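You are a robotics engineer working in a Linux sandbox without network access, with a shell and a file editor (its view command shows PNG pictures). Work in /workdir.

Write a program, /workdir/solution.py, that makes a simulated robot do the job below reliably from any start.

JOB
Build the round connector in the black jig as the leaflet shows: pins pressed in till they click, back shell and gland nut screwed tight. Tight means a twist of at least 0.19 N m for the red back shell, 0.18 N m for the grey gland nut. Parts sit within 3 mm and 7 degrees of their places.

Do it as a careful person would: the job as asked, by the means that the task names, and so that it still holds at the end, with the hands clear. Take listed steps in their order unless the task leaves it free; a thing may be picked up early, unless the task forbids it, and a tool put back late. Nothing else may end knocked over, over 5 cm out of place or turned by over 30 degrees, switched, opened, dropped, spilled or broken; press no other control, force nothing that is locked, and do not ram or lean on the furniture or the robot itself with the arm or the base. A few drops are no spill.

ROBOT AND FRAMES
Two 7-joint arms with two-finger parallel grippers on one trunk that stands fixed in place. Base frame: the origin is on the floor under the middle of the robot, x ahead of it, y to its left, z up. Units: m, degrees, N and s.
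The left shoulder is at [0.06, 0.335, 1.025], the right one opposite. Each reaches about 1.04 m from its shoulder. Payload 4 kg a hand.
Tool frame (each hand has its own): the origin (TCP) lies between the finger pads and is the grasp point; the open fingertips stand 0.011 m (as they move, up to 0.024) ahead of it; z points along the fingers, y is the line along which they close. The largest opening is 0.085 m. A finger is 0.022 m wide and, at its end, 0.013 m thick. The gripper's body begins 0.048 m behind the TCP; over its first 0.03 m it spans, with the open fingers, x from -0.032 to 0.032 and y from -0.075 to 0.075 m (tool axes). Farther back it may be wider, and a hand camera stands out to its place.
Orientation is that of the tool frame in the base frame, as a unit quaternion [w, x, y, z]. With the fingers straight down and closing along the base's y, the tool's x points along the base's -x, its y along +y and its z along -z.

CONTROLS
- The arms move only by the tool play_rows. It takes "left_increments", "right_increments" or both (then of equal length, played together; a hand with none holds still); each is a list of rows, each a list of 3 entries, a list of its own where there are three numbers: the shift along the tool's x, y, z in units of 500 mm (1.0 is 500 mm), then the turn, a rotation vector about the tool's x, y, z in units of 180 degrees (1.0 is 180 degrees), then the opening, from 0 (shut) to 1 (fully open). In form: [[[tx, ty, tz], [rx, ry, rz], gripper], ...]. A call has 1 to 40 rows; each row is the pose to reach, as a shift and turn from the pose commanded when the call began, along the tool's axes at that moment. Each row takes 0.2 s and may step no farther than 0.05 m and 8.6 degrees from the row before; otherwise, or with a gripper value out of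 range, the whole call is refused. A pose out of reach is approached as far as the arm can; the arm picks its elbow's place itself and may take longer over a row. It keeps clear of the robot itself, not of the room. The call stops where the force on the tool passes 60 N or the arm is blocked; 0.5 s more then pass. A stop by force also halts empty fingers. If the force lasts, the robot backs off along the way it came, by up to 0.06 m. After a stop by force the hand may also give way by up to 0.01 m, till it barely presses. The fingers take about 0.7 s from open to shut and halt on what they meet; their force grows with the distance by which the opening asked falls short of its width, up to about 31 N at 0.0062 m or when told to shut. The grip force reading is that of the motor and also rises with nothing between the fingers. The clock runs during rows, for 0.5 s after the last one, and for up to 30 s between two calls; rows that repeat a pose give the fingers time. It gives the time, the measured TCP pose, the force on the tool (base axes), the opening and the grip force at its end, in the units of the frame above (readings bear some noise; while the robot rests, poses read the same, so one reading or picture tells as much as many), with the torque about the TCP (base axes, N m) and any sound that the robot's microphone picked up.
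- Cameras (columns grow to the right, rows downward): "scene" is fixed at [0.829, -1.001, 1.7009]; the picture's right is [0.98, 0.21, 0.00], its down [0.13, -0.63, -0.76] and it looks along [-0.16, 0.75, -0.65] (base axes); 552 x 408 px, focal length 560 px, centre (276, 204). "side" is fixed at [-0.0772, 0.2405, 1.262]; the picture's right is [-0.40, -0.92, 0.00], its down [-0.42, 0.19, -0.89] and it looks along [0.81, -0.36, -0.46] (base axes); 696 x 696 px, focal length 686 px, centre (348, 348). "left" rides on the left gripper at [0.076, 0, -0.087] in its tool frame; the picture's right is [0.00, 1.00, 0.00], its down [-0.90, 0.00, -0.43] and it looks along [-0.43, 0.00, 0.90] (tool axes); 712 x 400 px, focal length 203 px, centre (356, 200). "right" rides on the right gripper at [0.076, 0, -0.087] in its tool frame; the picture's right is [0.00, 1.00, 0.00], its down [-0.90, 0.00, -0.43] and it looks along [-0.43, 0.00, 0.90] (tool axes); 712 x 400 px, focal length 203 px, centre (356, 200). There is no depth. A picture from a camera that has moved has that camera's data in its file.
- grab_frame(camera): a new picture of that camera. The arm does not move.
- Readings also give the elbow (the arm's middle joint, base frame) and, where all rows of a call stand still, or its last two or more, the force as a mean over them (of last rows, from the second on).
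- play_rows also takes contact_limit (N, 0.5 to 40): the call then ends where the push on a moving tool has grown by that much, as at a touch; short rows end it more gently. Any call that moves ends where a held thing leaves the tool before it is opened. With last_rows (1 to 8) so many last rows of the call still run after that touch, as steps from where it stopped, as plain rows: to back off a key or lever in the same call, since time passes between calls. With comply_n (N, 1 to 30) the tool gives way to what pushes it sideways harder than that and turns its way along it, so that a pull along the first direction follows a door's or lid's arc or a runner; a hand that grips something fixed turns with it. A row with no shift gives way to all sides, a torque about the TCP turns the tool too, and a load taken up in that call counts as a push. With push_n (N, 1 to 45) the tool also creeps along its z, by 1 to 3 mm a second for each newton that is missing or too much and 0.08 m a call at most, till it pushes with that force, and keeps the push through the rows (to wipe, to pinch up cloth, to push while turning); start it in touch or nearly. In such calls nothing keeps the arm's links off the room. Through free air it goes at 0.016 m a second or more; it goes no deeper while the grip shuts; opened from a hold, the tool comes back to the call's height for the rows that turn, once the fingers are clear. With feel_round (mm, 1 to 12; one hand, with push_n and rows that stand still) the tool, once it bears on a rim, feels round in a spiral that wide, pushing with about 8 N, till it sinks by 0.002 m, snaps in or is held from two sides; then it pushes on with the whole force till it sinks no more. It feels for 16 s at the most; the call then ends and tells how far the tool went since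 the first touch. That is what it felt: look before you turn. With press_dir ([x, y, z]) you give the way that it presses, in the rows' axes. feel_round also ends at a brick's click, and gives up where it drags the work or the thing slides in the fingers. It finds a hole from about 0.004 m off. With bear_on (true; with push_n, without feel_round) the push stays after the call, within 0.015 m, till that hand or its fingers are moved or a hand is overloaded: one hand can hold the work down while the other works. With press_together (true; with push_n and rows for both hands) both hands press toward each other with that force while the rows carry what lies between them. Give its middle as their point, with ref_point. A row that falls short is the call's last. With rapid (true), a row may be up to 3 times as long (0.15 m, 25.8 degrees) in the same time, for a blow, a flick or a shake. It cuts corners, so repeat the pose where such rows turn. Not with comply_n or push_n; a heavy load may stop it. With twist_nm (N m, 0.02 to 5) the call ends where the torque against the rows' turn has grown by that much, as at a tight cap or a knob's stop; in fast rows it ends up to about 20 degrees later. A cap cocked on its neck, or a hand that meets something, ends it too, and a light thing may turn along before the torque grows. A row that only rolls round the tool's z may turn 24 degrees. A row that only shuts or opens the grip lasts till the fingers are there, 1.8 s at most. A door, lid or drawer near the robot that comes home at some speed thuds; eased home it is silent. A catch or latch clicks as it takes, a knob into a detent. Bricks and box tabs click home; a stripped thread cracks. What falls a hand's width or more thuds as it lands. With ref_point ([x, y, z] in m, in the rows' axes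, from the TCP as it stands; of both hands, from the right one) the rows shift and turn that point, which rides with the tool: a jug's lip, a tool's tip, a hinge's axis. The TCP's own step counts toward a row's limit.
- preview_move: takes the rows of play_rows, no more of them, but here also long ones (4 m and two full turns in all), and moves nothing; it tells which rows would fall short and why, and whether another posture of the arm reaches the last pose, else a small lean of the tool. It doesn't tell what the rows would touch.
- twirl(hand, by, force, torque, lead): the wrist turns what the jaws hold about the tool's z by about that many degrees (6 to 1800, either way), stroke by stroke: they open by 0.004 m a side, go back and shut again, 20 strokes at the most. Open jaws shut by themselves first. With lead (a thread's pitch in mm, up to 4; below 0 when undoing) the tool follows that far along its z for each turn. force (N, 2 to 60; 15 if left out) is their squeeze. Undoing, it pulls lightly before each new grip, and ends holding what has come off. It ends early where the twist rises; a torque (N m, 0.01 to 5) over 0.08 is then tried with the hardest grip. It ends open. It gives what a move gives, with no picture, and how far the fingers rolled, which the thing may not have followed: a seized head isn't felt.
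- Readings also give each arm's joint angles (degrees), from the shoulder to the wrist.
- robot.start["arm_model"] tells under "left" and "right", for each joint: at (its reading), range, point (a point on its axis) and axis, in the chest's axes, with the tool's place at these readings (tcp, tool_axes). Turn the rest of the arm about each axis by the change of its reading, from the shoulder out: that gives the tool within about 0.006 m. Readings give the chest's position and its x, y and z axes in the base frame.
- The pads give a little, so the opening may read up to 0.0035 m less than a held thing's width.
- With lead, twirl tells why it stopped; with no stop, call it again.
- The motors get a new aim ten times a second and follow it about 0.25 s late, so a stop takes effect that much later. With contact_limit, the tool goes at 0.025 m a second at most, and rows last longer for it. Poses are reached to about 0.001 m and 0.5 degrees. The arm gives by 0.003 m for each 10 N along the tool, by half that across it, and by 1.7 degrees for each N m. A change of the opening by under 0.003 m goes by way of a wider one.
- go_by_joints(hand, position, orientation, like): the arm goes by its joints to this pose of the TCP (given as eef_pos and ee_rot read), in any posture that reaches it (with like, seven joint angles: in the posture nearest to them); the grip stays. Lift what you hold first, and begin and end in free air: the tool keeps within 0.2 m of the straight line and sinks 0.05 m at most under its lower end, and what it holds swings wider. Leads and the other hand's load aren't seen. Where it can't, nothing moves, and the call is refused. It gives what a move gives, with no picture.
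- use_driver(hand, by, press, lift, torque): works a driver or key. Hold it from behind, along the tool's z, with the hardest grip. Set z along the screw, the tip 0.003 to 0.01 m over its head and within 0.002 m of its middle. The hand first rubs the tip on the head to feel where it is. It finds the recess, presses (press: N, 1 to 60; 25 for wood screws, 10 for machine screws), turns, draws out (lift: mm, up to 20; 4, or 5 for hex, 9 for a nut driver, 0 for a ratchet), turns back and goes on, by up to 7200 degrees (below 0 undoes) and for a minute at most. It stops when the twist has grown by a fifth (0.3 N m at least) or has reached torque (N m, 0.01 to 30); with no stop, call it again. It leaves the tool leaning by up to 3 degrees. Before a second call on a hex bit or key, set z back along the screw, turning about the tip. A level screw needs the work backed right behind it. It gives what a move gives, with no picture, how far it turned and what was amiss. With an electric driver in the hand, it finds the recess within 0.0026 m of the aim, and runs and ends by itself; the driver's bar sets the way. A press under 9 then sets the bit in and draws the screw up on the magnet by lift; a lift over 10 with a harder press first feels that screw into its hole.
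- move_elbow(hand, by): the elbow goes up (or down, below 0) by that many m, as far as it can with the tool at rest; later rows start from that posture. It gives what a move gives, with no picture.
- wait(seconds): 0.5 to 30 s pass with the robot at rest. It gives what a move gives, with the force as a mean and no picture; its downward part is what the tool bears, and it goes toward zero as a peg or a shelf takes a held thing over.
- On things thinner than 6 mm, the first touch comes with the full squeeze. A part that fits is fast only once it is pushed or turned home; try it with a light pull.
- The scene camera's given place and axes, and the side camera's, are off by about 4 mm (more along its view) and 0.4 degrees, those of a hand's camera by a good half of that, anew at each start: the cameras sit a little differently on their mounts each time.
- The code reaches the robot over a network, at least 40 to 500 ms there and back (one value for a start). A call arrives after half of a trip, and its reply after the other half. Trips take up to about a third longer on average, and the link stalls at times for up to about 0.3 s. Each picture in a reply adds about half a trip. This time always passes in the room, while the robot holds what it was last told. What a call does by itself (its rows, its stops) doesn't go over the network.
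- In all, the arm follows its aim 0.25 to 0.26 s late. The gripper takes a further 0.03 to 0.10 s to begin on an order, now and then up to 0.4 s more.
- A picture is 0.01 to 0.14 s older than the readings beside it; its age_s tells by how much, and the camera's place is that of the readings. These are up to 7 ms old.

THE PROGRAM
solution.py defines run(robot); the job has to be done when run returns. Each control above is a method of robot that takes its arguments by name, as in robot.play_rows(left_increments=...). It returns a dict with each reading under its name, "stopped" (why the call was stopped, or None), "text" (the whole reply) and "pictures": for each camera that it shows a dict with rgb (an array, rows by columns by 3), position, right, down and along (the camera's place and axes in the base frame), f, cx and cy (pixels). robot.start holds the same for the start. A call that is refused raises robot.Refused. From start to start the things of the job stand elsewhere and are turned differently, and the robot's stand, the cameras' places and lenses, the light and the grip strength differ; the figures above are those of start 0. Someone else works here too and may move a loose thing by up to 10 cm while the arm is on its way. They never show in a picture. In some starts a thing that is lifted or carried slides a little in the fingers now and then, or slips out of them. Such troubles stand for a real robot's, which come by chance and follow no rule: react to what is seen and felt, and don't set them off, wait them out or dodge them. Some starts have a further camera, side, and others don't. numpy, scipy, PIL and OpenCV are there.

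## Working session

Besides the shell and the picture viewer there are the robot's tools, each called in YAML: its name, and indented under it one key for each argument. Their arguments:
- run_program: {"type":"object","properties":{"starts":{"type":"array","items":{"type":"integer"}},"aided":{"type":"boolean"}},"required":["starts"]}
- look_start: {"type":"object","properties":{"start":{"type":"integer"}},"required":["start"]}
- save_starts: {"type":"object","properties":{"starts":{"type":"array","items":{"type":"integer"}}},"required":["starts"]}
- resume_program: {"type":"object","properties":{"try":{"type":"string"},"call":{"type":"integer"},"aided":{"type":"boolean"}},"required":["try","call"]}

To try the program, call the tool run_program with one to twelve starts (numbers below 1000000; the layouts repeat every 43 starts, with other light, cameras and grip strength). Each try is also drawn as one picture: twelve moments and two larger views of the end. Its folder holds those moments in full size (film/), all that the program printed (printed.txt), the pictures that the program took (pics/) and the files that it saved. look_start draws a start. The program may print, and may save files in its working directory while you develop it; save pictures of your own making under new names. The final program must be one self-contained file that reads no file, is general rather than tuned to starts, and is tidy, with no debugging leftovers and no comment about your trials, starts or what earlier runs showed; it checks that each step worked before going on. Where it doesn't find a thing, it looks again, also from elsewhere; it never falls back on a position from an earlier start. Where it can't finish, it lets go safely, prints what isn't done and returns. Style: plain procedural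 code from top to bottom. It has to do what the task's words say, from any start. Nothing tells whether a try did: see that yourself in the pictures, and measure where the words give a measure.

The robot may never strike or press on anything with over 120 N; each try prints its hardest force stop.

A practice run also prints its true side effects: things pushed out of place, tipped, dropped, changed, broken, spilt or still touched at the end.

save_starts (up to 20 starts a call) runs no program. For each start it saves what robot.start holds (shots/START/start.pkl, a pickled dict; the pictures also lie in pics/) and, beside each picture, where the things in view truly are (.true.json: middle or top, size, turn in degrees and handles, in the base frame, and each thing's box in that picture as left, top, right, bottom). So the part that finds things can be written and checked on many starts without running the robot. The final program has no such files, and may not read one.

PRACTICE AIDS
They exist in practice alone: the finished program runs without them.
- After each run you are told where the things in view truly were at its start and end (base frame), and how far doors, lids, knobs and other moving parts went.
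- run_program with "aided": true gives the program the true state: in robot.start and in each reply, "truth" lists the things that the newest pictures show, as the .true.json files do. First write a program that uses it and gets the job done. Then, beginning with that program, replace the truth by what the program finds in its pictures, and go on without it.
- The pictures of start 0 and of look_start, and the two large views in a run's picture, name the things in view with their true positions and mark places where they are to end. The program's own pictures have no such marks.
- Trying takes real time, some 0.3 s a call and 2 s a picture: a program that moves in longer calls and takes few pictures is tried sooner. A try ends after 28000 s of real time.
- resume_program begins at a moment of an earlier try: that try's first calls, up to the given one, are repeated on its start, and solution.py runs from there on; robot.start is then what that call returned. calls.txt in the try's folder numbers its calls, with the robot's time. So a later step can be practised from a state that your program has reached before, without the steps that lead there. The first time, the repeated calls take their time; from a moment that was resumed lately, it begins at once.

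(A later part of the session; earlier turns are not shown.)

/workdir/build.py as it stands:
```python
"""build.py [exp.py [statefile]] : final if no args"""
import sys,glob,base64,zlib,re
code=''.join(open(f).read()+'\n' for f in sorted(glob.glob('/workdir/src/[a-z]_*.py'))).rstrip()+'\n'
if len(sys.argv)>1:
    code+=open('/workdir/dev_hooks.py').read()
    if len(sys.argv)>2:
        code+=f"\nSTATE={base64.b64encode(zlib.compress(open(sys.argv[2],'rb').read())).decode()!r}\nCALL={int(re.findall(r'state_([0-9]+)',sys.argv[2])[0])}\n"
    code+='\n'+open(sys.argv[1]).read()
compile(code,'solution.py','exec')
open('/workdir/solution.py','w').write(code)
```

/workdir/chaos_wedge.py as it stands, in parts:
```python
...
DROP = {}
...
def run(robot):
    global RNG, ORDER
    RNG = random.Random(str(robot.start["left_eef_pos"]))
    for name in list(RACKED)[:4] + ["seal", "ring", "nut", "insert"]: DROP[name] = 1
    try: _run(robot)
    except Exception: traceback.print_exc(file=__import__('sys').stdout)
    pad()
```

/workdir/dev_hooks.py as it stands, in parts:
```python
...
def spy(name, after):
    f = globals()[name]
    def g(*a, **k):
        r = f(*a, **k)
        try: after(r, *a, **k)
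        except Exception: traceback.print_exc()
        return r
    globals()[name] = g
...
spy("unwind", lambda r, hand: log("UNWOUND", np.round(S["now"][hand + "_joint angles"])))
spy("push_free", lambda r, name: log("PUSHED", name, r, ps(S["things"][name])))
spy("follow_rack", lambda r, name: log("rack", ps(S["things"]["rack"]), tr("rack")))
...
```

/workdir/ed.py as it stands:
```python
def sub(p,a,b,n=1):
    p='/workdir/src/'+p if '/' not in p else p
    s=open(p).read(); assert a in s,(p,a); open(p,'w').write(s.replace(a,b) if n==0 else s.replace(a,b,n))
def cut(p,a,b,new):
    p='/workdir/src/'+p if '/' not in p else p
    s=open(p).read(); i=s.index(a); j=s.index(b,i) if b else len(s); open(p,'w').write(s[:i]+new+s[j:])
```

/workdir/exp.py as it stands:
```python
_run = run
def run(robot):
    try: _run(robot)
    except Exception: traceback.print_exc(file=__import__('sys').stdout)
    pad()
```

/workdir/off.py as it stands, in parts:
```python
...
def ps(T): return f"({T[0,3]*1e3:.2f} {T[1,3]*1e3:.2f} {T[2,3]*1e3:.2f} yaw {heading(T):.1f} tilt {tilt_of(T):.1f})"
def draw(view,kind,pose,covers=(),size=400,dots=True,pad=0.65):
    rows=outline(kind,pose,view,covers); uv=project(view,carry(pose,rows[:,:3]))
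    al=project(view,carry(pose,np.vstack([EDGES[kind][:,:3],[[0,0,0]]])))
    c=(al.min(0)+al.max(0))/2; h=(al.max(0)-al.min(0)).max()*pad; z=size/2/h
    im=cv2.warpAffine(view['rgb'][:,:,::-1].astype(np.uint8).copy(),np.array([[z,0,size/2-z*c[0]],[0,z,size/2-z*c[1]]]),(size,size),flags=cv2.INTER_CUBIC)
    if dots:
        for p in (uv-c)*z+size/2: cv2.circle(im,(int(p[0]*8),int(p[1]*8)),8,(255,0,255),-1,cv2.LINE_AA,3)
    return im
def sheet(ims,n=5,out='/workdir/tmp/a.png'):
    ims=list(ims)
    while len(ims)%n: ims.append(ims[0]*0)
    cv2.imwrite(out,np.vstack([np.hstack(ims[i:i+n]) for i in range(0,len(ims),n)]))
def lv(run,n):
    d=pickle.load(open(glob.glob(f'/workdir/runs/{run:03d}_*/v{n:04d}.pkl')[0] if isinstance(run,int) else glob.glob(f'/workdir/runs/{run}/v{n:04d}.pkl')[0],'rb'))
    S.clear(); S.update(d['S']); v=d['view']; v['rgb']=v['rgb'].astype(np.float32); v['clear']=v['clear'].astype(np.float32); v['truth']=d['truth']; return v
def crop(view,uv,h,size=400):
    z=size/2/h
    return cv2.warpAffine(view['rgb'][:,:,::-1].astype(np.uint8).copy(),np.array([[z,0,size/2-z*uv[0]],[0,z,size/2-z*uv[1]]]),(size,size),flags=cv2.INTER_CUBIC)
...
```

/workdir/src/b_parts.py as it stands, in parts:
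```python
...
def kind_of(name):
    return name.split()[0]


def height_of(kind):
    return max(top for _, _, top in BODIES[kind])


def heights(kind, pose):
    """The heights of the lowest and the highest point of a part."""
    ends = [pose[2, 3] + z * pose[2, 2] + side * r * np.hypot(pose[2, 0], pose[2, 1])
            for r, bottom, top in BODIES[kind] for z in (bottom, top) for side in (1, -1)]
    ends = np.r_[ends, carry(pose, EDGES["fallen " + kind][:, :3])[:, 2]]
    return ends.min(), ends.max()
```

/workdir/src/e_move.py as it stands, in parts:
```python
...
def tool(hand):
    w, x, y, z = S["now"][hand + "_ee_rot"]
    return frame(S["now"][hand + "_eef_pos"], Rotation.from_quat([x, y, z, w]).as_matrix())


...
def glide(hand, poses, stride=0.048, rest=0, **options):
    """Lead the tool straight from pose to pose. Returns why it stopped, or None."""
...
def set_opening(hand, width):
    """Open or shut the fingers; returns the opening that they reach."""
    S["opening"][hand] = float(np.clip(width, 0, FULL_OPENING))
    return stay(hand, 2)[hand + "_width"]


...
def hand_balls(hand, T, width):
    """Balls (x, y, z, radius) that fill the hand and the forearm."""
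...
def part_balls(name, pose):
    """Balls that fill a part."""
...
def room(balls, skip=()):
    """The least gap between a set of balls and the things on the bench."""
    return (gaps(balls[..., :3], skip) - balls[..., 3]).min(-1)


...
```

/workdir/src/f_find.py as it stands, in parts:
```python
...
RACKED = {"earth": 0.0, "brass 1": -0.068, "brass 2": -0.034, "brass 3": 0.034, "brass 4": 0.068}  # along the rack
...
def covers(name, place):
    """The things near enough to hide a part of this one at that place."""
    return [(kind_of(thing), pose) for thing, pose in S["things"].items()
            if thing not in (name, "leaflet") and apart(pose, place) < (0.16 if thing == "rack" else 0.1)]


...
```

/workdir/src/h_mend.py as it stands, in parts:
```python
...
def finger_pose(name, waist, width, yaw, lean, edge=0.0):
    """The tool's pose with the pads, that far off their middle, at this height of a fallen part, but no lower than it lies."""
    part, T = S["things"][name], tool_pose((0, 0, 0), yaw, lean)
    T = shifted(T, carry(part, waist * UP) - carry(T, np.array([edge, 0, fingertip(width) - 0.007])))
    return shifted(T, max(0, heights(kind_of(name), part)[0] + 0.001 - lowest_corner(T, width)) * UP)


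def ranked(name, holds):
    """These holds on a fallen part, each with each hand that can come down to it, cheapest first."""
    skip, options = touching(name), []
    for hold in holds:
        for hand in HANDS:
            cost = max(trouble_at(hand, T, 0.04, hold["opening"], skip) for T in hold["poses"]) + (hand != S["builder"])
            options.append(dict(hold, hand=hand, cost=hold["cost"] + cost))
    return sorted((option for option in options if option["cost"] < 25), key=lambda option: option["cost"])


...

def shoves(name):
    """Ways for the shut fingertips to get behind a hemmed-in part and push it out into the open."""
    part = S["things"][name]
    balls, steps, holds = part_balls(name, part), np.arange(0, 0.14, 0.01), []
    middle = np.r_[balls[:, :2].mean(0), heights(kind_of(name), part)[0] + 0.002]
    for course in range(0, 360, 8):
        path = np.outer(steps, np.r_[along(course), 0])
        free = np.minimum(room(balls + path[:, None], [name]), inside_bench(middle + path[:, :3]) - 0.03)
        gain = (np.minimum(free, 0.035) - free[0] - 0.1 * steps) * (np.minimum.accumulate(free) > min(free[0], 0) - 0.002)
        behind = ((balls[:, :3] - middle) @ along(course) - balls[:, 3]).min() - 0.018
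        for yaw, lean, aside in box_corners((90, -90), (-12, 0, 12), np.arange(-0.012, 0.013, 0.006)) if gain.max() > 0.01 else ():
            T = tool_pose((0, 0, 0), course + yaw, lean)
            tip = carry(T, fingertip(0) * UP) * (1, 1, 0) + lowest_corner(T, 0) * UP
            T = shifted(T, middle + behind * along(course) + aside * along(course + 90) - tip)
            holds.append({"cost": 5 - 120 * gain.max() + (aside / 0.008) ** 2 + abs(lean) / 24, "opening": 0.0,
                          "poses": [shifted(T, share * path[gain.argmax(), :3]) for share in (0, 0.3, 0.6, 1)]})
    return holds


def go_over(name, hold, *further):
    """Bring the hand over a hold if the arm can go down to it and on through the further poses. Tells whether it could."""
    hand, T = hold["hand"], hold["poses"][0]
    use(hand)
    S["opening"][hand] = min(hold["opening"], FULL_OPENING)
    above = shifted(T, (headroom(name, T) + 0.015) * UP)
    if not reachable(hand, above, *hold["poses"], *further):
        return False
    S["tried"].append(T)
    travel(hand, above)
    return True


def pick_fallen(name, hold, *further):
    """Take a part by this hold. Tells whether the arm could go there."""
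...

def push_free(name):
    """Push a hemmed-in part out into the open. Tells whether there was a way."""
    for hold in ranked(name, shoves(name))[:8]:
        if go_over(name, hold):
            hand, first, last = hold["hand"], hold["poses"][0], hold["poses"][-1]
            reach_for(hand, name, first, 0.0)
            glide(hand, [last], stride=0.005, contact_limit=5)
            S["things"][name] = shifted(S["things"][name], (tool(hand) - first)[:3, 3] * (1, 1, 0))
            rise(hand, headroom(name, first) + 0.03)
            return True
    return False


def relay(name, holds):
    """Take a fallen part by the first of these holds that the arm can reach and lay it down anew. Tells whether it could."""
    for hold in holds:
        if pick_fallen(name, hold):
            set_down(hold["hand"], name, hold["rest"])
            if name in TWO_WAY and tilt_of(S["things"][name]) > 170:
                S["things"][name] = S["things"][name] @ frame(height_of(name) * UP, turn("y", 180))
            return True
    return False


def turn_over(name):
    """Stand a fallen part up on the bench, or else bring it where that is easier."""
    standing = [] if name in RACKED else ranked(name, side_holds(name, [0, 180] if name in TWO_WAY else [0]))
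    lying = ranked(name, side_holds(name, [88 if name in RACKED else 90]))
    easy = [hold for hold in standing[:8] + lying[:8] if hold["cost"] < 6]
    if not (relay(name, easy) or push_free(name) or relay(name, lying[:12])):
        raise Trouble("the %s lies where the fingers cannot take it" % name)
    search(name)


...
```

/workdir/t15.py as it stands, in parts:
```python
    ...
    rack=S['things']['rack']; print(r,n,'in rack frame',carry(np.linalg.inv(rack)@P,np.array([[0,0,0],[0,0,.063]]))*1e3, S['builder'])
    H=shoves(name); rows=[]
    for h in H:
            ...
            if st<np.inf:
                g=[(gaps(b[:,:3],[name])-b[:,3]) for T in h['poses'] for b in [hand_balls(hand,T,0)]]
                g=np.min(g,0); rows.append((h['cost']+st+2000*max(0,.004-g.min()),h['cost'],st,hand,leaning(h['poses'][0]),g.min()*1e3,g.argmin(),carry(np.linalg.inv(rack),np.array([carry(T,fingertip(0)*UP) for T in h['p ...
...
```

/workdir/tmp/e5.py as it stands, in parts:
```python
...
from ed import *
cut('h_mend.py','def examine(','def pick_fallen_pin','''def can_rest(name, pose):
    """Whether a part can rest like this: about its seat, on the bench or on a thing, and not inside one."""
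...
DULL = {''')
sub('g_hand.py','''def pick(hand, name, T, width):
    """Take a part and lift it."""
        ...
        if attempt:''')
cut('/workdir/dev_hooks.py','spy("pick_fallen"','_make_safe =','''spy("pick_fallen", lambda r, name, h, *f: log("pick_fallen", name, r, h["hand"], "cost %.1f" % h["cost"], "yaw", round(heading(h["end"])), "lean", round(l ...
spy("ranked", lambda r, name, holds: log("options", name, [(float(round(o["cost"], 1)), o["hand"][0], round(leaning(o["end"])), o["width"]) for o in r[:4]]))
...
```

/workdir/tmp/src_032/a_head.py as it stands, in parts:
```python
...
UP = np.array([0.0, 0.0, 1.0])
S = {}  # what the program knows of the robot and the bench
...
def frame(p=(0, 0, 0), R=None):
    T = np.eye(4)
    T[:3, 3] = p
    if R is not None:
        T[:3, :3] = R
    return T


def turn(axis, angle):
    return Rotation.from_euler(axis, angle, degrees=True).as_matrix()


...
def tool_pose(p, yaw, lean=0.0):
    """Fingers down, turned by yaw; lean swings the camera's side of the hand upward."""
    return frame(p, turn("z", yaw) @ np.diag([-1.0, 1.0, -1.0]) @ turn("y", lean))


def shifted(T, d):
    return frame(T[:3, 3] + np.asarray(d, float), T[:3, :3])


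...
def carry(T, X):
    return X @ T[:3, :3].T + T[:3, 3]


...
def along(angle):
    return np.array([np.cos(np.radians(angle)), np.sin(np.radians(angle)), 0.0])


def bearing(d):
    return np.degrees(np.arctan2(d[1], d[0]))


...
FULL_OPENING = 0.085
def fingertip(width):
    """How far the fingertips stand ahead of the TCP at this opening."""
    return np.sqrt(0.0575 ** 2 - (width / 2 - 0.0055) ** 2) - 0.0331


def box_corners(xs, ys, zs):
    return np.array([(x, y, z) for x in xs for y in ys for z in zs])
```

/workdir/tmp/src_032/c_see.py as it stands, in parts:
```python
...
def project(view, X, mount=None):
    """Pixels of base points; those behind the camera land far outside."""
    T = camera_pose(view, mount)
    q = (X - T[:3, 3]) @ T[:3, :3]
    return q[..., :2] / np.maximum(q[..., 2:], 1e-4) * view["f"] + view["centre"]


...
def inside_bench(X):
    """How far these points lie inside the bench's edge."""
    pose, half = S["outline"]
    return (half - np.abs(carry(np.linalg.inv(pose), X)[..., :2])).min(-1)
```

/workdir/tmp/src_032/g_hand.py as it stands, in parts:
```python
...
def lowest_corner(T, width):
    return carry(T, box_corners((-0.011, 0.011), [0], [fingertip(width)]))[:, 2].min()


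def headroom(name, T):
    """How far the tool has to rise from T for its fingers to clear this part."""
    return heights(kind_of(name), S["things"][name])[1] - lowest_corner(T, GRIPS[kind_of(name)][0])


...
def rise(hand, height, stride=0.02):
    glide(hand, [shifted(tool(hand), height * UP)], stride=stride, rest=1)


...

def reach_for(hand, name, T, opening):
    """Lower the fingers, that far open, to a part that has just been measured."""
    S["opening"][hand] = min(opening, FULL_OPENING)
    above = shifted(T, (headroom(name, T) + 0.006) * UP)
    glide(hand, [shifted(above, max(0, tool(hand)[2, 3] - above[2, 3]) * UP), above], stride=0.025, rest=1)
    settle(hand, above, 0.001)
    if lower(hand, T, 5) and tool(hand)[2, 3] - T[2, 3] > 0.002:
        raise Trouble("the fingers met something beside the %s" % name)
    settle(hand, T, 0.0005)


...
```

```bash
cd /workdir && python - <<'EOF'
from ed import *
sub('g_hand.py','''def reach_for(hand, name, T, opening):
    """Lower the fingers, that far open, to a part that has just been measured."""
    S["opening"][hand] = min(opening, FULL_OPENING)
    above = shifted(T, (headroom(name, T) + 0.006) * UP)
''','''def clear_above(hand, name, T):
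    """T raised until the fingers are over this part and the hand has room all round."""
    lifts = headroom(name, T) + np.arange(0.006, 0.07, 0.004)
    free = [room(hand_balls(hand, shifted(T, lift * UP), S["opening"][hand]), [name]) for lift in lifts]
    return shifted(T, lifts[np.minimum(free, 0.007).argmax()] * UP)


def reach_for(hand, name, T, opening):
    """Lower the fingers, that far open, to a part that has just been measured."""
    S["opening"][hand] = min(opening, FULL_OPENING)
    above = clear_above(hand, name, T)
''')
sub('h_mend.py','''    above = shifted(T, (headroom(name, T) + 0.015) * UP)
''','''    above = shifted(clear_above(hand, name, T), 0.009 * UP)
''')
cut('h_mend.py','def shoves(name):','def go_over','''def way_out(name, course):
    """The shift along this course that frees a hemmed-in part most, and the room that it gains."""
    balls, steps = part_balls(name, S["things"][name]), np.arange(0, 0.14, 0.01)
    path = np.outer(steps, np.r_[along(course), 0])
    free = np.minimum(room(balls + path[:, None], [name]), inside_bench((balls.mean(0) + path)[:, :3]) - 0.03)
    gain = (np.minimum(free, 0.045) - free[0] - 0.1 * steps) * (np.minimum.accumulate(free) > min(free[0], 0) - 0.002)
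    return path[gain.argmax(), :3], gain.max()


def slide(T, shift, cost, width, opening):
    return {"cost": cost, "width": width, "opening": opening, "poses": [shifted(T, k * shift) for k in (0, 0.3, 0.6, 1)]}


def shoves(name):
    """Ways for the shut fingertips to get behind a hemmed-in part and push it out into the open."""
    part, holds = S["things"][name], []
    balls = part_balls(name, part)
    middle = np.r_[balls[:, :2].mean(0), heights(kind_of(name), part)[0] + 0.0015]
    for course in range(0, 360, 8):
        shift, gain = way_out(name, course)
        behind = ((balls[:, :3] - middle) @ along(course) - balls[:, 3]).min() - 0.018
        for yaw, lean, aside in box_corners((90, -90), (-12, 0, 12), np.arange(-0.012, 0.013, 0.006)) if gain > 0.01 else ():
            T = tool_pose((0, 0, 0), course + yaw, lean)
            tip = carry(T, fingertip(0) * UP) * (1, 1, 0) + lowest_corner(T, 0) * UP
            T = shifted(T, middle + behind * along(course) + aside * along(course + 90) - tip)
            holds.append(slide(T, shift, 6 - 120 * gain + (aside / 0.008) ** 2 + abs(lean) / 24, 0.0, 0.0))
    return holds


def drags(pin):
    """Ways for the fingers to take a lying pin by its ends and draw it away from what it lies along."""
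    length, holds = height_of(kind_of(pin)), []
    for course in bearing(S["things"][pin][:3, 2]) + np.array([90, -90]):
        shift, gain = way_out(pin, course)
        for yaw, lean, edge in box_corners((0, 180), range(-12, 13, 4), np.arange(-0.01, 0.011, 0.002)) if gain > 0.005 else ():
            T = finger_pose(pin, length / 2, length, course + yaw, lean, edge)
            holds.append(slide(T, shift, 2 - 120 * gain + (edge / 0.008) ** 2 + abs(lean) / 24, length - 0.002, length + 0.012))
    return holds


''')
cut('h_mend.py','def push_free(name):','def relay','''def slide_free(name):
    """Slide a hemmed-in part out into the open. Tells whether there was a way."""
    for hold in ranked(name, shoves(name) + (drags(name) if name in RACKED else []))[:8]:
        if go_over(name, hold):
            hand, first, last = hold["hand"], hold["poses"][0], hold["poses"][-1]
            reach_for(hand, name, first, hold["opening"])
            set_opening(hand, hold["width"])
            glide(hand, [last], stride=0.005, contact_limit=5)
            set_opening(hand, hold["opening"])
            S["things"][name] = shifted(S["things"][name], (tool(hand) - first)[:3, 3] * (1, 1, 0))
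            rise(hand, headroom(name, first) + 0.03)
            return True
    return False


''')
sub('h_mend.py','or push_free(name) or','or slide_free(name) or')
sub('h_mend.py','if option["cost"] < 25)','if option["cost"] < 18)')
sub('/workdir/dev_hooks.py','spy("push_free"','spy("slide_free"')
sub('/workdir/t15.py','H=shoves(name)','H=drags(name)')
sub('/workdir/t15.py','hand_balls(hand,T,0)','hand_balls(hand,T,h["opening"])')
sub('/workdir/t15.py','[:4]:','[:3]:')
EOF
python t15.py
```

```text
032_start15 268 in rack frame [[  9.32  29.56   3.72]
 [-53.59  32.09   5.92]] right
   -0.5 own -0.5 strain 0.0 right lean 8 gap 5.5 ball 20 [-23.06  38.88 -21.05  88.84]
   -0.5 own -0.5 strain 0.0 left lean -8 gap 5.5 ball 8 [-23.06  38.88 -21.05  88.84]
   -0.5 own -0.5 strain 0.0 left lean 8 gap 5.5 ball 20 [-23.06  38.88 -21.05  88.84]
   n 154
032_start38 219 in rack frame [[ 10.58 -30.33   3.72]
 [-52.25 -34.4    5.92]] left
   2.1 own 1.3 strain 0.8 left lean 12 gap 4.2 ball 11 [-21.76 -37.43 -20.47 -57.39]
   2.2 own 1.2 strain 0.7 left lean 8 gap 3.9 ball 14 [-21.69 -38.46 -20.4  -58.42]
   2.5 own 1.7 strain 0.7 left lean 8 gap 5.7 ball 14 [-21.57 -40.44 -20.28 -60.4 ]
   n 154
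032_start22 380 in rack frame [[ 17.76 -29.07   3.14]
 [-44.17 -40.43   5.34]] right
   3.6 own 1.9 strain 0.0 left lean 12 gap 3.2 ball 11 [-11.92 -41.72  -8.32 -61.39]
   6.4 own 1.8 strain 0.0 left lean 8 gap 1.7 ball 14 [-11.74 -42.72  -8.13 -62.39]
   6.8 own 1.4 strain 0.0 left lean 12 gap 1.3 ball 11 [-12.28 -39.8   -8.67 -59.47]
   n 154
032_start1 524 in rack frame [[-54.25  33.34   3.14]
 [  8.71  33.09   5.34]] left
   -0.8 own -0.8 strain 0.0 right lean 8 gap 5.5 ball 20 [-22.76  37.35 -22.6   77.35]
   -0.8 own -0.8 strain 0.0 left lean -8 gap 5.5 ball 8 [-22.76  37.35 -22.6   77.35]
   -0.8 own -0.8 strain 0.0 left lean 8 gap 5.5 ball 20 [-22.76  37.35 -22.6   77.35]
   n 154
032_start1 270 in rack frame [[  7.83 -29.36   3.72]
 [-55.14 -29.36   5.92]] left
   0.9 own 0.8 strain 0.1 left lean 12 gap 4.0 ball 11 [-24.9  -34.36 -24.9  -64.36]
   1.0 own 0.6 strain 0.1 left lean 8 gap 3.8 ball 11 [-24.9  -35.39 -24.9  -65.39]
   1.3 own 1.2 strain 0.1 left lean 8 gap 5.8 ball 11 [-24.9  -37.37 -24.9  -67.37]
   n 154
```

```bash
cd /workdir && sed -e 's/for name in list(RACKED)\[:4\] + \["seal", "ring", "nut", "insert"\]: DROP\[name\] = 1/for name in list(RACKED)[:3]: DROP[name] = 1\n    ORDER = ORDER[:5]/' chaos_wedge.py > chaos_wedge2.py && tail -8 chaos_wedge2.py && python build.py chaos_wedge2.py
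```

```text
def run(robot):
    global RNG, ORDER
    RNG = random.Random(str(robot.start["left_eef_pos"]))
    for name in list(RACKED)[:3]: DROP[name] = 1
    ORDER = ORDER[:5]
    try: _run(robot)
    except Exception: traceback.print_exc(file=__import__('sys').stdout)
    pad()
```

run_program:
  starts: [15,38,22,1]
  aided: true

```text
start 15: the program ran to its end; ended at 671 s after 265 calls; force stops 0; side effects: none; picture: runs/033_start15/film.png
truly, at the start (base frame, m): flanged shell middle [0.417, 0.009, 0.759], turned -143.0 degrees; orange insert middle [0.508, -0.158, 0.753], turned 157.0 degrees; white pin spacer middle [0.598, -0.213, 0.746], turned -24.0 degrees; black rubber seal middle [0.523, -0.026, 0.751], turned 110.0 degrees; yellow clamp ring middle [0.701, -0.175, 0.746], turned 57.0 degrees; green earth pin middle [0.484, 0.092, 0.777], turned -46.0 degrees; brass pin middle [0.437, 0.141, 0.778], turned -46.0 degrees; brass pin middle [0.46, 0.116, 0.778], turned -46.0 degrees; brass pin middle [0.508, 0.067, 0.778], turned -46.0 degrees; brass pin middle [0.531, 0.043, 0.778], turned -46.0 degrees; red back shell middle [0.941, -0.158, 0.778], turned 159.0 degrees; grey gland nut middle [0.669, -0.29, 0.753], turned -164.0 degrees; pin rack middle [0.484, 0.092, 0.765], turned -46.0 degrees; leaflet middle [0.755, 0.041, 0.873], turned -43.0 degrees; door lever middle [0.538, 0.625, 1.021], turned to -0.0 degrees (shut 0.0, open 40.0)
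truly, at the end (base frame, m): flanged shell middle [0.608, -0.099, 0.763], turned -45.0 degrees; orange insert middle [0.609, -0.097, 0.783], turned -45.0 degrees; white pin spacer middle [0.598, -0.213, 0.746], turned -24.0 degrees; black rubber seal middle [0.523, -0.026, 0.751], turned 110.0 degrees; yellow clamp ring middle [0.701, -0.175, 0.746], turned 57.0 degrees; green earth pin middle [0.618, -0.088, 0.783], turned -176.0 degrees; brass pin middle [0.437, 0.141, 0.778], turned -46.0 degrees; brass pin middle [0.46, 0.116, 0.778], turned -46.0 degrees; brass pin middle [0.508, 0.067, 0.778], turned -46.0 degrees; brass pin middle [0.45, 0.085, 0.744], turned 36.0 degrees; red back shell middle [0.941, -0.158, 0.778], turned 159.0 degrees; grey gland nut middle [0.669, -0.29, 0.753], turned -164.0 degrees; door middle [0.334, 0.829, 0.999], turned to 0.0 degrees (shut 0.0, open 100.0); door lever middle [0.538, 0.625, 1.021], turned to -0.0 degrees (shut 0.0, open 40.0)
truly, parts that move: door lever turns from 0 (shut) to 40 (open) degrees: -0 at the start, -0 to -0 on the way, -0 at the end; door turns from 0 (shut) to 100 (open) degrees: 0 at the start, 0 to 0 on the way, 0 at the end
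w': 36.0, 'tilt': 87, 'foot_top_z': [0.737, 0.752]}]}
[263 660s] checkpoint mishap
=============================================================================================================================================================================================================================================================================================================================================================================================================================================================================================================================================================================================================================================================================================================================================================================================================================================================================================================================================================================================================================================================================================================================================================================================================================================================================================================================================================================================================================================================================================================================================================================================================================================================================================================================================================================================================================================================================================================================================================================================================================================================================================================================================================================================================================================================================================================================================================================================================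=================================================================================== built 3 t 670.7

start 38: the program ran to its end; ended at 1380 s after 544 calls; force stops 0; side effects: none; picture: runs/033_start38/film.png
truly, at the start (base frame, m): flanged shell middle [0.456, 0.131, 0.759], turned 20.0 degrees; orange insert middle [0.374, 0.235, 0.753], turned 145.0 degrees; white pin spacer middle [0.855, -0.196, 0.746], turned -140.0 degrees; black rubber seal middle [0.764, -0.208, 0.751], turned 90.0 degrees; yellow clamp ring middle [0.785, 0.017, 0.746], turned 148.0 degrees; green earth pin middle [0.585, 0.221, 0.777], turned -77.0 degrees; brass pin middle [0.569, 0.288, 0.778], turned -77.0 degrees; brass pin middle [0.577, 0.254, 0.778], turned -77.0 degrees; brass pin middle [0.592, 0.188, 0.778], turned -77.0 degrees; brass pin middle [0.6, 0.155, 0.778], turned -77.0 degrees; red back shell middle [0.832, -0.051, 0.778], turned -116.0 degrees; grey gland nut middle [0.709, -0.103, 0.753], turned -87.0 degrees; pin rack middle [0.585, 0.221, 0.765], turned -77.0 degrees
truly, at the end (base frame, m): flanged shell middle [0.679, 0.042, 0.763], turned -45.0 degrees; orange insert middle [0.68, 0.042, 0.783], turned -46.0 degrees; white pin spacer middle [0.855, -0.196, 0.746], turned -140.0 degrees; black rubber seal middle [0.764, -0.208, 0.751], turned 90.0 degrees; yellow clamp ring middle [0.785, 0.017, 0.746], turned 148.0 degrees; green earth pin middle [0.69, 0.051, 0.783], turned 162.0 degrees; brass pin middle [0.569, 0.287, 0.778], turned -77.0 degrees; brass pin middle [0.577, 0.254, 0.778], turned -77.0 degrees; brass pin middle [0.558, 0.209, 0.744], turned 14.0 degrees; brass pin middle [0.673, 0.054, 0.785],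 turned -63.0 degrees; red back shell middle [0.832, -0.051, 0.778], turned -116.0 degrees; grey gland nut middle [0.709, -0.103, 0.753], turned -87.0 degrees; door lever middle [0.609, 0.766, 1.021], turned to -0.0 degrees (shut 0.0, open 40.0); door middle [0.404, 0.97, 0.999], turned to 0.0 degrees (shut 0.0, open 100.0)
truly, parts that move: door turns from 0 (shut) to 100 (open) degrees: 0 at the start, 0 to 0 on the way, 0 at the end; door lever turns from 0 (shut) to 40 (open) degrees: -0 at the start, -0 to -0 on the way, -0 at the end
: -63.0, 'tilt': 0, 'foot_top_z': [0.753, 0.816]}]}
[542 1370s] checkpoint mishap
======================================================================================================================================================================================================================================================================================================================================================================================================================================================================================================================================================================================================================================================================================================================================================================================================================================================================================================================================================================================================================================================================================================================================================================================================================================================================================================================================================================================================================================================================================================================================================================================================================================================================================================================================================================================================================================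========================================================================================================================================================================================================================================================================================================================================================================================================================================================================================================================================================================================================================================================== built 4 t 1380.2

start 22: the program ran to its end; ended at 596 s after 211 calls; force stops 0; side effects: none; picture: runs/033_start22/film.png
truly, at the start (base frame, m): flanged shell middle [0.529, -0.176, 0.759], turned -27.0 degrees; orange insert middle [0.409, -0.015, 0.753], turned 0.0 degrees; white pin spacer middle [0.925, -0.196, 0.746], turned 11.0 degrees; black rubber seal middle [0.492, -0.048, 0.751], turned 121.0 degrees; yellow clamp ring middle [0.738, -0.086, 0.746], turned 54.0 degrees; green earth pin middle [0.548, 0.037, 0.777], turned -58.0 degrees; brass pin middle [0.512, 0.095, 0.778], turned -58.0 degrees; brass pin middle [0.53, 0.066, 0.778], turned -58.0 degrees; brass pin middle [0.566, 0.008, 0.778], turned -58.0 degrees; brass pin middle [0.584, -0.021, 0.778], turned -58.0 degrees; red back shell middle [0.769, -0.279, 0.778], turned -84.0 degrees; grey gland nut middle [0.643, -0.267, 0.753], turned 149.0 degrees; pin rack middle [0.548, 0.037, 0.765], turned -58.0 degrees
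truly, at the end (base frame, m): flanged shell middle [0.643, -0.134, 0.763], turned -45.0 degrees; orange insert middle [0.645, -0.132, 0.783], turned -45.0 degrees; white pin spacer middle [0.925, -0.196, 0.746], turned 11.0 degrees; black rubber seal middle [0.492, -0.048, 0.751], turned 121.0 degrees; yellow clamp ring middle [0.738, -0.086, 0.746], turned 54.0 degrees; green earth pin middle [0.602, 0.046, 0.745], turned 34.0 degrees; brass pin middle [0.512, 0.095, 0.778], turned -58.0 degrees; brass pin middle [0.53, 0.066, 0.778], turned -58.0 degrees; brass pin middle [0.566, 0.008, 0.778], turned -58.0 degrees; brass pin middle [0.584, -0.021, 0.778], turned -58.0 degrees; red back shell middle [0.769, -0.279, 0.778], turned -84.0 degrees; grey gland nut middle [0.643, -0.267, 0.753], turned 149.0 degrees; door middle [0.369, 0.793, 0.999], turned to 0.0 degrees (shut 0.0, open 100.0); door lever middle [0.573, 0.589, 1.021], turned to -0.0 degrees (shut 0.0, open 40.0)
truly, parts that move: door turns from 0 (shut) to 100 (open) degrees: 0 at the start, 0 to 0 on the way, 0 at the end; door lever turns from 0 (shut) to 40 (open) degrees: -0 at the start, -0 to -0 on the way, -0 at the end
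w': 34.0, 'tilt': 88, 'foot_top_z': [0.736, 0.754]}]}
[209 590s] checkpoint mishap
=============================================================================================================================================================================================================================================================================================================================================================================================================================================================================================================================================================================================================================================================================================================================================================================================================================================================================================================================================================================================================================================================================================================================================================================================================================================================================================================================================================================================================================================================================================================================================================================================================================================================================================================================================================================================================================================================================================================================================================================================================================================================================================================================================================================================================================================================================================================================================================================================================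=================================================================================== built 2 t 596.3

start 1: the program ran to its end; ended at 807 s after 272 calls; force stops 0; side effects: none; picture: runs/033_start1/film.png
truly, at the start (base frame, m): flanged shell middle [0.464, 0.068, 0.759], turned -1.0 degrees; orange insert middle [0.397, 0.149, 0.753], turned 161.0 degrees; white pin spacer middle [0.787, -0.242, 0.746], turned -32.0 degrees; black rubber seal middle [0.658, 0.052, 0.751], turned -175.0 degrees; yellow clamp ring middle [0.432, -0.023, 0.746], turned 88.0 degrees; green earth pin middle [0.558, 0.154, 0.777], turned -43.0 degrees; brass pin middle [0.509, 0.2, 0.778], turned -43.0 degrees; brass pin middle [0.534, 0.177, 0.778], turned -43.0 degrees; brass pin middle [0.583, 0.131, 0.778], turned -43.0 degrees; brass pin middle [0.608, 0.108, 0.778], turned -43.0 degrees; red back shell middle [0.895, -0.147, 0.778], turned 23.0 degrees; grey gland nut middle [0.703, 0.005, 0.753], turned -44.0 degrees; pin rack middle [0.558, 0.154, 0.765], turned -43.0 degrees; leaflet middle [0.816, 0.157, 0.873], turned -48.0 degrees; door lever middle [0.538, 0.695, 1.021], turned to -0.0 degrees (shut 0.0, open 40.0)
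truly, at the end (base frame, m): flanged shell middle [0.608, -0.028, 0.763], turned -45.0 degrees; orange insert middle [0.61, -0.027, 0.783], turned -45.0 degrees; white pin spacer middle [0.787, -0.242, 0.746], turned -32.0 degrees; black rubber seal middle [0.658, 0.052, 0.751], turned -175.0 degrees; yellow clamp ring middle [0.432, -0.023, 0.746], turned 88.0 degrees; green earth pin middle [0.619, -0.018, 0.783], turned 121.0 degrees; brass pin middle [0.509, 0.2, 0.778], turned -43.0 degrees; brass pin middle [0.534, 0.177, 0.778], turned -43.0 degrees; brass pin middle [0.583, 0.131, 0.778], turned -43.0 degrees; brass pin middle [0.591, 0.207, 0.744], turned 40.0 degrees; red back shell middle [0.895, -0.147, 0.778], turned 23.0 degrees; grey gland nut middle [0.703, 0.005, 0.753], turned -44.0 degrees; door lever middle [0.538, 0.695, 1.021], turned to -0.0 degrees (shut 0.0, open 40.0); door middle [0.334, 0.899, 0.999], turned to 0.0 degrees (shut 0.0, open 100.0)
truly, parts that move: door lever turns from 0 (shut) to 40 (open) degrees: -0 at the start, -0 to -0 on the way, -0 at the end; door turns from 0 (shut) to 100 (open) degrees: 0 at the start, 0 to 0 on the way, 0 at the end
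w': 40.0, 'tilt': 87, 'foot_top_z': [0.737, 0.752]}]}
[270 803s] checkpoint mishap
=============================================================================================================================================================================================================================================================================================================================================================================================================================================================================================================================================================================================================================================================================================================================================================================================================================================================================================================================================================================================================================================================================================================================================================================================================================================================================================================================================================================================================================================================================================================================================================================================================================================================================================================================================================================================================================================================================================================================================================================================================================================================================================================================================================================================================================================================================================================================================================================================================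=================================================================================== built 3 t 806.6
```

```bash
cd /workdir; cat > pins.sh <<'EOF'
for d in runs/$1_*; do echo == $d; grep "fallen \(earth\|brass\)\|FOUND \(earth\|brass\)\|PUSHED\|DROP\|Trying\|Stopped\|set_down\|Traceback\|Error\|No view" $d/printed.txt | grep -v "forced drop\|pick_fallen.*False\|\] fallen.*colour 0.[89]" | sed 's/ dyaw.*//; s/ \[[ 0-9.-]*\]$//; s/ [0-9]*s\]/]/' | cut -c1-130; done
EOF
bash pins.sh 033
```

```text
== runs/033_start1
[74] FORCED DROP earth (523.0 146.3 744.0 y-174.8 t13.5) h 4 jig 194
[97] FOUND earth (525.7 140.4 743.6 y-46.8 t88.0) ERR [ 0.3 -0.6 -0.2] tilt 88
[99] pick_fallen earth True left cost 0.8 yaw 43 lean -8 open 0.0775 slide 40 []
[106] PUSHED earth True (497.6 113.9 743.6 y-46.8 t88.0)
[114] FOUND earth (498.5 114.7 743.6 y-46.2 t88.0) ERR [ 0.4 -1.1 -0.3] tilt 88
[116] pick_fallen earth True left cost 3.6 yaw 134 lean -20 open 0.025 slide 0 [(-134, 68)]
[150] FORCED DROP brass 1 (586.5 168.2 743.8 y140.3 t13.4) h 4 jig 198
[165] FOUND brass 1 (589.6 166.6 743.0 y134.7 t88.0) ERR [ 0.4 -1.1  0.1] tilt 87
[168] pick_fallen brass 1 True left cost 2.7 yaw 45 lean 8 open 0.075 slide 30 []
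[174] PUSHED brass 1 True (611.6 187.5 743.0 y134.7 t88.0)
[182] FOUND brass 1 (595.2 169.3 743.0 y130.0 t88.0) ERR [-0.  -1.6  0.1] tilt 87
[185] pick_fallen brass 1 True left cost 4.5 yaw 40 lean 8 open 0.075 slide 20 []
[195] PUSHED brass 1 True (610.6 182.8 743.0 y130.0 t88.0)
[203] FOUND brass 1 (611.0 182.2 743.0 y129.9 t88.0) ERR [-0.2 -0.7  0.1] tilt 87
[203] PUSHED brass 1 False (611.0 182.2 743.0 y129.9 t88.0)
Trying again: the brass 1 lies where the fingers cannot take it
[212] FOUND brass 1 (611.1 182.0 743.0 y129.8 t88.0) ERR [-0.1 -0.8  0.1] tilt 87
[212] PUSHED brass 1 False (611.1 182.0 743.0 y129.8 t88.0)
Trying again: the brass 1 lies where the fingers cannot take it
[229] FOUND brass 1 (610.9 182.0 743.0 y129.7 t88.0) ERR [-0.2 -0.7  0.1] tilt 87
[229] PUSHED brass 1 False (610.9 182.0 743.0 y129.7 t88.0)
Trying again: the brass 1 lies where the fingers cannot take it
[238] FOUND brass 1 (610.6 181.9 743.0 y129.1 t88.0) ERR [-0.3 -0.7  0.1] tilt 87
[238] PUSHED brass 1 False (610.6 181.9 743.0 y129.1 t88.0)
[240] pick_fallen brass 1 True left cost 18.0 yaw 129 lean 30 open 0.024 slide 0 []
Trying again: the fingers met something beside the brass 1
[251] FOUND brass 1 (610.9 182.0 743.0 y129.4 t88.0) ERR [-0.1 -0.7  0.1] tilt 87
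[251] PUSHED brass 1 False (610.9 182.0 743.0 y129.4 t88.0)
Trying again: the brass 1 lies where the fingers cannot take it
[260] FOUND brass 1 (611.0 182.3 743.0 y130.0 t88.0) ERR [-0.2 -0.6  0.1] tilt 87
[260] PUSHED brass 1 False (611.0 182.3 743.0 y130.0 t88.0)
Trying again: the brass 1 lies where the fingers cannot take it
[269] FOUND brass 1 (611.2 182.1 743.0 y129.7 t88.0) ERR [ 0.1 -0.7  0.1] tilt 87
[269] PUSHED brass 1 False (611.2 182.1 743.0 y129.7 t88.0)
Trying again: the brass 1 lies where the fingers cannot take it
Stopped, as the brass 1 could not be fitted. Not fitted: brass 1, brass 2.
== runs/033_start15
[98] FORCED DROP earth (613.3 -28.0 745.1 y-90.1 t14.1) h 5 jig 71
[113] fallen earth (618.8 -32.7 744.6 y-44.7 t88.6) q 0.52 colour 0.78 ERR [0.2 0.1 0.4] tilt 88
[113] FOUND earth (618.9 -32.8 743.6 y-44.8 t88.0) ERR [ 0.3  0.  -0.3] tilt 88
[116] pick_fallen earth True left cost 4.0 yaw 45 lean 0 open 0.0775 slide 20 []
[126] PUSHED earth True (632.2 -17.9 743.6 y-44.8 t88.0)
[135] FOUND earth (632.2 -18.4 743.6 y-44.8 t88.0) ERR [ 0.6 -0.6 -0.3] tilt 88
[137] pick_fallen earth True right cost 5.8 yaw -45 lean 0 open 0.0215 slide 0 []
[150] set_down earth (396.3 34.7 743.6 y-40.0 t88.0) lean 0
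[158] FOUND earth (396.6 35.4 743.6 y-40.5 t88.0) ERR [ 0.7 -0.  -0.3] tilt 88
[160] pick_fallen earth True right cost 1.8 yaw 139 lean -20 open 0.025 slide 0 [(-105, 68)]
[199] FORCED DROP brass 1 (473.9 60.5 742.9 y147.7 t14.0) h 3 jig 208
[214] fallen brass 1 (459.5 116.6 747.0 y-0.0 t0.9) q 0.81 colour 0.00 ERR [-0.   0.5  0.5] tilt 0
Stopped, as the brass 1 is nowhere to be seen. Not fitted: brass 1, brass 2.
== runs/033_start22
[83] FORCED DROP earth (564.4 63.4 743.8 y168.0 t14.3) h 4 jig 213
[98] fallen earth (579.2 49.0 735.7 y-163.3 t30.1) q 0.36 colour 0.21 ERR [-22.2   8.9  19.3] tilt 88
[130] fallen earth (567.2 60.8 747.9 y-54.5 t91.8) q 0.40 colour 0.76 ERR [ 0.4 -0.   1.9] tilt 88
[130] FOUND earth (566.6 60.0 743.3 y-53.4 t88.0) ERR [ 0.2 -0.5 -0.5] tilt 88
[133] pick_fallen earth True left cost 4.9 yaw 37 lean 12 open 0.0775 slide 20 []
[145] PUSHED earth True (582.5 72.3 743.3 y-53.4 t88.0)
[154] fallen earth (582.4 72.7 745.6 y-54.5 t89.0) q 0.53 colour 0.79 ERR [-0.4 -0.1  1.1] tilt 88
[154] FOUND earth (582.2 72.5 743.3 y-54.2 t88.0) ERR [-0.5 -0.2 -0.5] tilt 88
[154] PUSHED earth False (582.2 72.5 743.3 y-54.2 t88.0)
Trying again: the earth lies where the fingers cannot take it
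[163] FOUND earth (582.7 72.3 743.3 y-54.5 t88.0) ERR [-0.2 -0.6 -0.6] tilt 88
[163] PUSHED earth False (582.7 72.3 743.3 y-54.5 t88.0)
Trying again: the earth lies where the fingers cannot take it
[172] FOUND earth (582.5 72.4 743.3 y-54.5 t88.0) ERR [-0.3 -0.4 -0.6] tilt 88
[172] PUSHED earth False (582.5 72.4 743.3 y-54.5 t88.0)
Trying again: the earth lies where the fingers cannot take it
[181] FOUND earth (582.7 72.0 743.3 y-54.5 t88.0) ERR [-0.1 -0.8 -0.6] tilt 88
[181] PUSHED earth False (582.7 72.0 743.3 y-54.5 t88.0)
Trying again: the earth lies where the fingers cannot take it
[190] FOUND earth (582.2 72.5 743.3 y-54.2 t88.0) ERR [-0.5 -0.3 -0.5] tilt 88
[190] PUSHED earth False (582.2 72.5 743.3 y-54.2 t88.0)
Trying again: the earth lies where the fingers cannot take it
[199] FOUND earth (582.7 72.1 743.3 y-54.3 t88.0) ERR [-0.  -0.6 -0.6] tilt 88
[199] PUSHED earth False (582.7 72.1 743.3 y-54.3 t88.0)
Trying again: the earth lies where the fingers cannot take it
[208] FOUND earth (582.7 72.7 743.3 y-54.5 t88.0) ERR [-0.1 -0.1 -0.5] tilt 88
[208] PUSHED earth False (582.7 72.7 743.3 y-54.5 t88.0)
Trying again: the earth lies where the fingers cannot take it
Stopped, as the earth could not be fitted. Not fitted: earth, brass 1, brass 2.
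== runs/033_start38
[76] FORCED DROP earth (618.0 212.0 743.6 y147.0 t14.3) h 4 jig 180
[99] FOUND earth (616.3 218.7 743.5 y101.2 t88.0) ERR [-0.2  0.  -0.3] tilt 88
[101] pick_fallen earth True left cost 12.9 yaw -169 lean -4 open 0.0775 slide 10 []
[113] PUSHED earth True (617.9 220.3 743.5 y101.2 t88.0)
[121] fallen earth (615.1 224.3 742.5 y100.1 t83.4) q 0.41 colour 0.71 ERR [-0.6  4.6  1.3] tilt 88
[129] FOUND earth (615.1 224.9 743.5 y100.7 t88.0) ERR [-1.   5.3 -0.4] tilt 88
[132] pick_fallen earth True left cost 15.3 yaw 11 lean 0 open 0.0775 slide 10 []
Trying again: the fingers met something beside the earth
[145] fallen earth (615.7 222.2 744.0 y100.4 t85.8) q 0.43 colour 0.76 ERR [-0.2  2.6  1.4] tilt 88
[153] FOUND earth (615.3 222.4 743.5 y100.0 t88.0) ERR [-0.5  2.8 -0.4] tilt 88
[155] pick_fallen earth True left cost 16.0 yaw 26 lean 12 open 0.0 slide 100 []
[163] PUSHED earth True (659.5 131.8 743.5 y100.0 t88.0)
[179] FOUND earth (625.7 137.2 743.5 y74.7 t88.0) ERR [-0.6  1.  -0.4] tilt 88
[181] pick_fallen earth True left cost 0.2 yaw 165 lean 0 open 0.0775 slide 30 []
[192] PUSHED earth True (653.2 130.1 743.5 y74.7 t88.0)
[200] fallen earth (654.0 134.0 746.1 y74.6 t88.5) q 0.48 colour 0.70 ERR [1.7 3.8 1.9] tilt 88
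[208] FOUND earth (652.9 130.4 743.5 y74.6 t88.0) ERR [ 0.6  0.2 -0.4] tilt 88
[211] pick_fallen earth True left cost 1.1 yaw 75 lean 20 open 0.025 slide 0 []
[226] set_down earth (487.7 121.8 743.5 y80.0 t88.0) lean 20
[234] fallen earth (486.7 124.8 745.0 y79.8 t87.6) q 0.46 colour 0.74 ERR [0.5 3.3 1.4] tilt 88
[242] FOUND earth (486.1 122.4 743.5 y79.6 t88.0) ERR [ 0.   0.9 -0.4] tilt 88
[245] pick_fallen earth True left cost 1.8 yaw -100 lean -20 open 0.025 slide 0 [(105, 68)]
[287] FORCED DROP brass 1 (672.0 -25.9 745.5 y148.5 t13.4) h 6 jig 69
[302] FOUND brass 1 (663.8 -32.4 742.9 y138.8 t88.0) ERR [ 0.1 -0.6  0. ] tilt 87
[304] pick_fallen brass 1 True left cost -0.3 yaw -131 lean 0 open 0.075 slide 30 []
[314] PUSHED brass 1 True (644.9 -54.4 742.9 y138.8 t88.0)
[322] FOUND brass 1 (646.1 -54.7 742.9 y137.7 t88.0) ERR [ 0.8 -0.5  0. ] tilt 87
[324] pick_fallen brass 1 True left cost 0.8 yaw 138 lean 0 open 0.024 slide 0 []
[339] set_down brass 1 (487.9 123.0 742.9 y80.0 t88.0) lean 0
[347] FOUND brass 1 (487.1 123.6 742.9 y80.3 t88.0) ERR [ 0.4 -0.3  0. ] tilt 87
[349] pick_fallen brass 1 True left cost 1.8 yaw -100 lean -20 open 0.024 slide 0 [(105, 68)]
[392] FORCED DROP brass 2 (563.8 181.0 742.6 y-138.4 t14.2) h 3 jig 180
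[415] FOUND brass 2 (563.8 179.5 742.9 y101.6 t88.0) ERR [ 0.5 -0.7  0. ] tilt 87
[417] pick_fallen brass 2 True left cost 1.1 yaw -168 lean 8 open 0.075 slide 50 []
[427] PUSHED brass 2 True (521.1 170.9 742.9 y101.6 t88.0)
[435] fallen brass 2 (543.3 181.1 735.7 y81.5 t64.6) q 0.18 colour 0.31 ERR [-11.3   0.3   5.2] tilt 87
Trying again: the brass 2 is nowhere to be seen
[497] fallen brass 2 (543.5 185.8 736.7 y80.8 t71.8) q 0.10 colour 0.37 ERR [-10.5   6.4   2.5] tilt 87
Stopped, as the brass 2 is nowhere to be seen. Not fitted: brass 2.
```

```bash
cd /workdir && grep -n -A22 "^def end_holds" tmp/src_030/h_mend.py; cat > t12.py <<'EOF'
from off import *
ims=[]
def lying(kind,x,y,yaw): 
    return frame((x/1e3,y/1e3,.7435),turn('z',yaw)@turn('y',88))
for r,n,name,P in (('033_start38',121,'earth',lying('earth',615.1,224.9,100.7)),('033_start38',234,'earth',lying('earth',486.7,124.8,79.8)),('033_start38',435,'brass 2',None),('033_start15',214,'brass 1',None),('033_start15',222,'brass 1',None)):
    kind=kind_of(name)
    fs=sorted(int(f[-8:-4]) for f in glob.glob(f'runs/{r}/v*.pkl')); fs=[f for f in fs if f<=n][-4:]
    views=[lv(r,f) for f in fs]; t=[t for v in views for t in v['truth'][kind] if t['tilt']>45][-1]
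    c=np.array(t['centre']); print(r,n,fs,t,ps(S['things']['rack']))
    ims+=[crop(v,project(v,c),60,300) if P is None else draw(v,'fallen '+kind,P,covers(name,P),300) for v in views]
sheet(ims,4)
EOF
python t12.py
```

```text
288:def end_holds(name):
289-    """Holds on the two ends of a pin that lies along a wall: the fingers come down beside it and slide up to the wall."""
290-    kind, part, holds = kind_of(name), S["things"][name], []
291-    for askew in (-14, -7, 0, 7, 14) if name in RACKED and 80 < tilt_of(part) < 100 else ():
292-        for yaw in bearing(part[:3, 2]) + askew + np.array([90, 270]):
293-            for lean in (-8, 0, 8):
294-                T = finger_pose(name, height_of(kind) / 2, height_of(kind), yaw, lean)
295-                holds += [{"cost": 4 + abs(askew) / 14 + (aside / 0.008) ** 2, "start": shifted(T, aside * along(yaw)),
296-                           "end": T, "width": height_of(kind), "rest": resting(kind, part[:3, :3])}
297-                          for aside in (-0.018, -0.012, -0.006, 0, 0.006, 0.012, 0.018)]
298-    return holds
299-
300-
301-def pick_fallen(name, hold, *further):
302-    """Take a part by this hold if the arm can go there and on through the further poses. Tells whether it could."""
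303-    hand, T = hold["hand"], hold["start"]
304-    use(hand)
305-    S["opening"][hand] = min(hold["width"] + SPARE, FULL_OPENING)
306-    above = shifted(T, (headroom(name, T) + 0.015) * UP)
307-    if not reachable(hand, above, T, *further):
308-        return False
309-    S["tried"].append(T)
310-    travel(hand, above)
033_start38 121 [115, 117, 119, 121] {'name': 'green earth pin', 'centre': [0.61, 0.252, 0.745], 'size': [0.011, 0.011, 0.066], 'yaw': 9.0, 'tilt': 88, 'foot_top_z': [0.736, 0.754]} (584.90 221.56 739.76 yaw 104.0 tilt 0.0)
033_start38 234 [228, 230, 232, 234] {'name': 'green earth pin', 'centre': [0.492, 0.154, 0.745], 'size': [0.011, 0.011, 0.066], 'yaw': -12.0, 'tilt': 88, 'foot_top_z': [0.736, 0.754]} (584.90 221.56 739.76 yaw 104.0 tilt 0.0)
033_start38 435 [429, 431, 433, 435] {'name': 'brass pin', 'centre': [0.558, 0.209, 0.744], 'size': [0.01, 0.01, 0.063], 'yaw': 14.0, 'tilt': 87, 'foot_top_z': [0.736, 0.753]} (584.90 221.56 739.76 yaw 103.0 tilt 0.0)
033_start15 214 [208, 210, 212, 214] {'name': 'brass pin', 'centre': [0.45, 0.085, 0.744], 'size': [0.01, 0.01, 0.063], 'yaw': 36.0, 'tilt': 87, 'foot_top_z': [0.737, 0.752]} (483.70 92.14 739.86 yaw 133.9 tilt 0.0)
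033_start15 222 [216, 218, 220, 222] {'name': 'brass pin', 'centre': [0.45, 0.085, 0.744], 'size': [0.01, 0.01, 0.063], 'yaw': 36.0, 'tilt': 87, 'foot_top_z': [0.737, 0.752]} (483.70 92.14 739.86 yaw 133.9 tilt 0.0)
```

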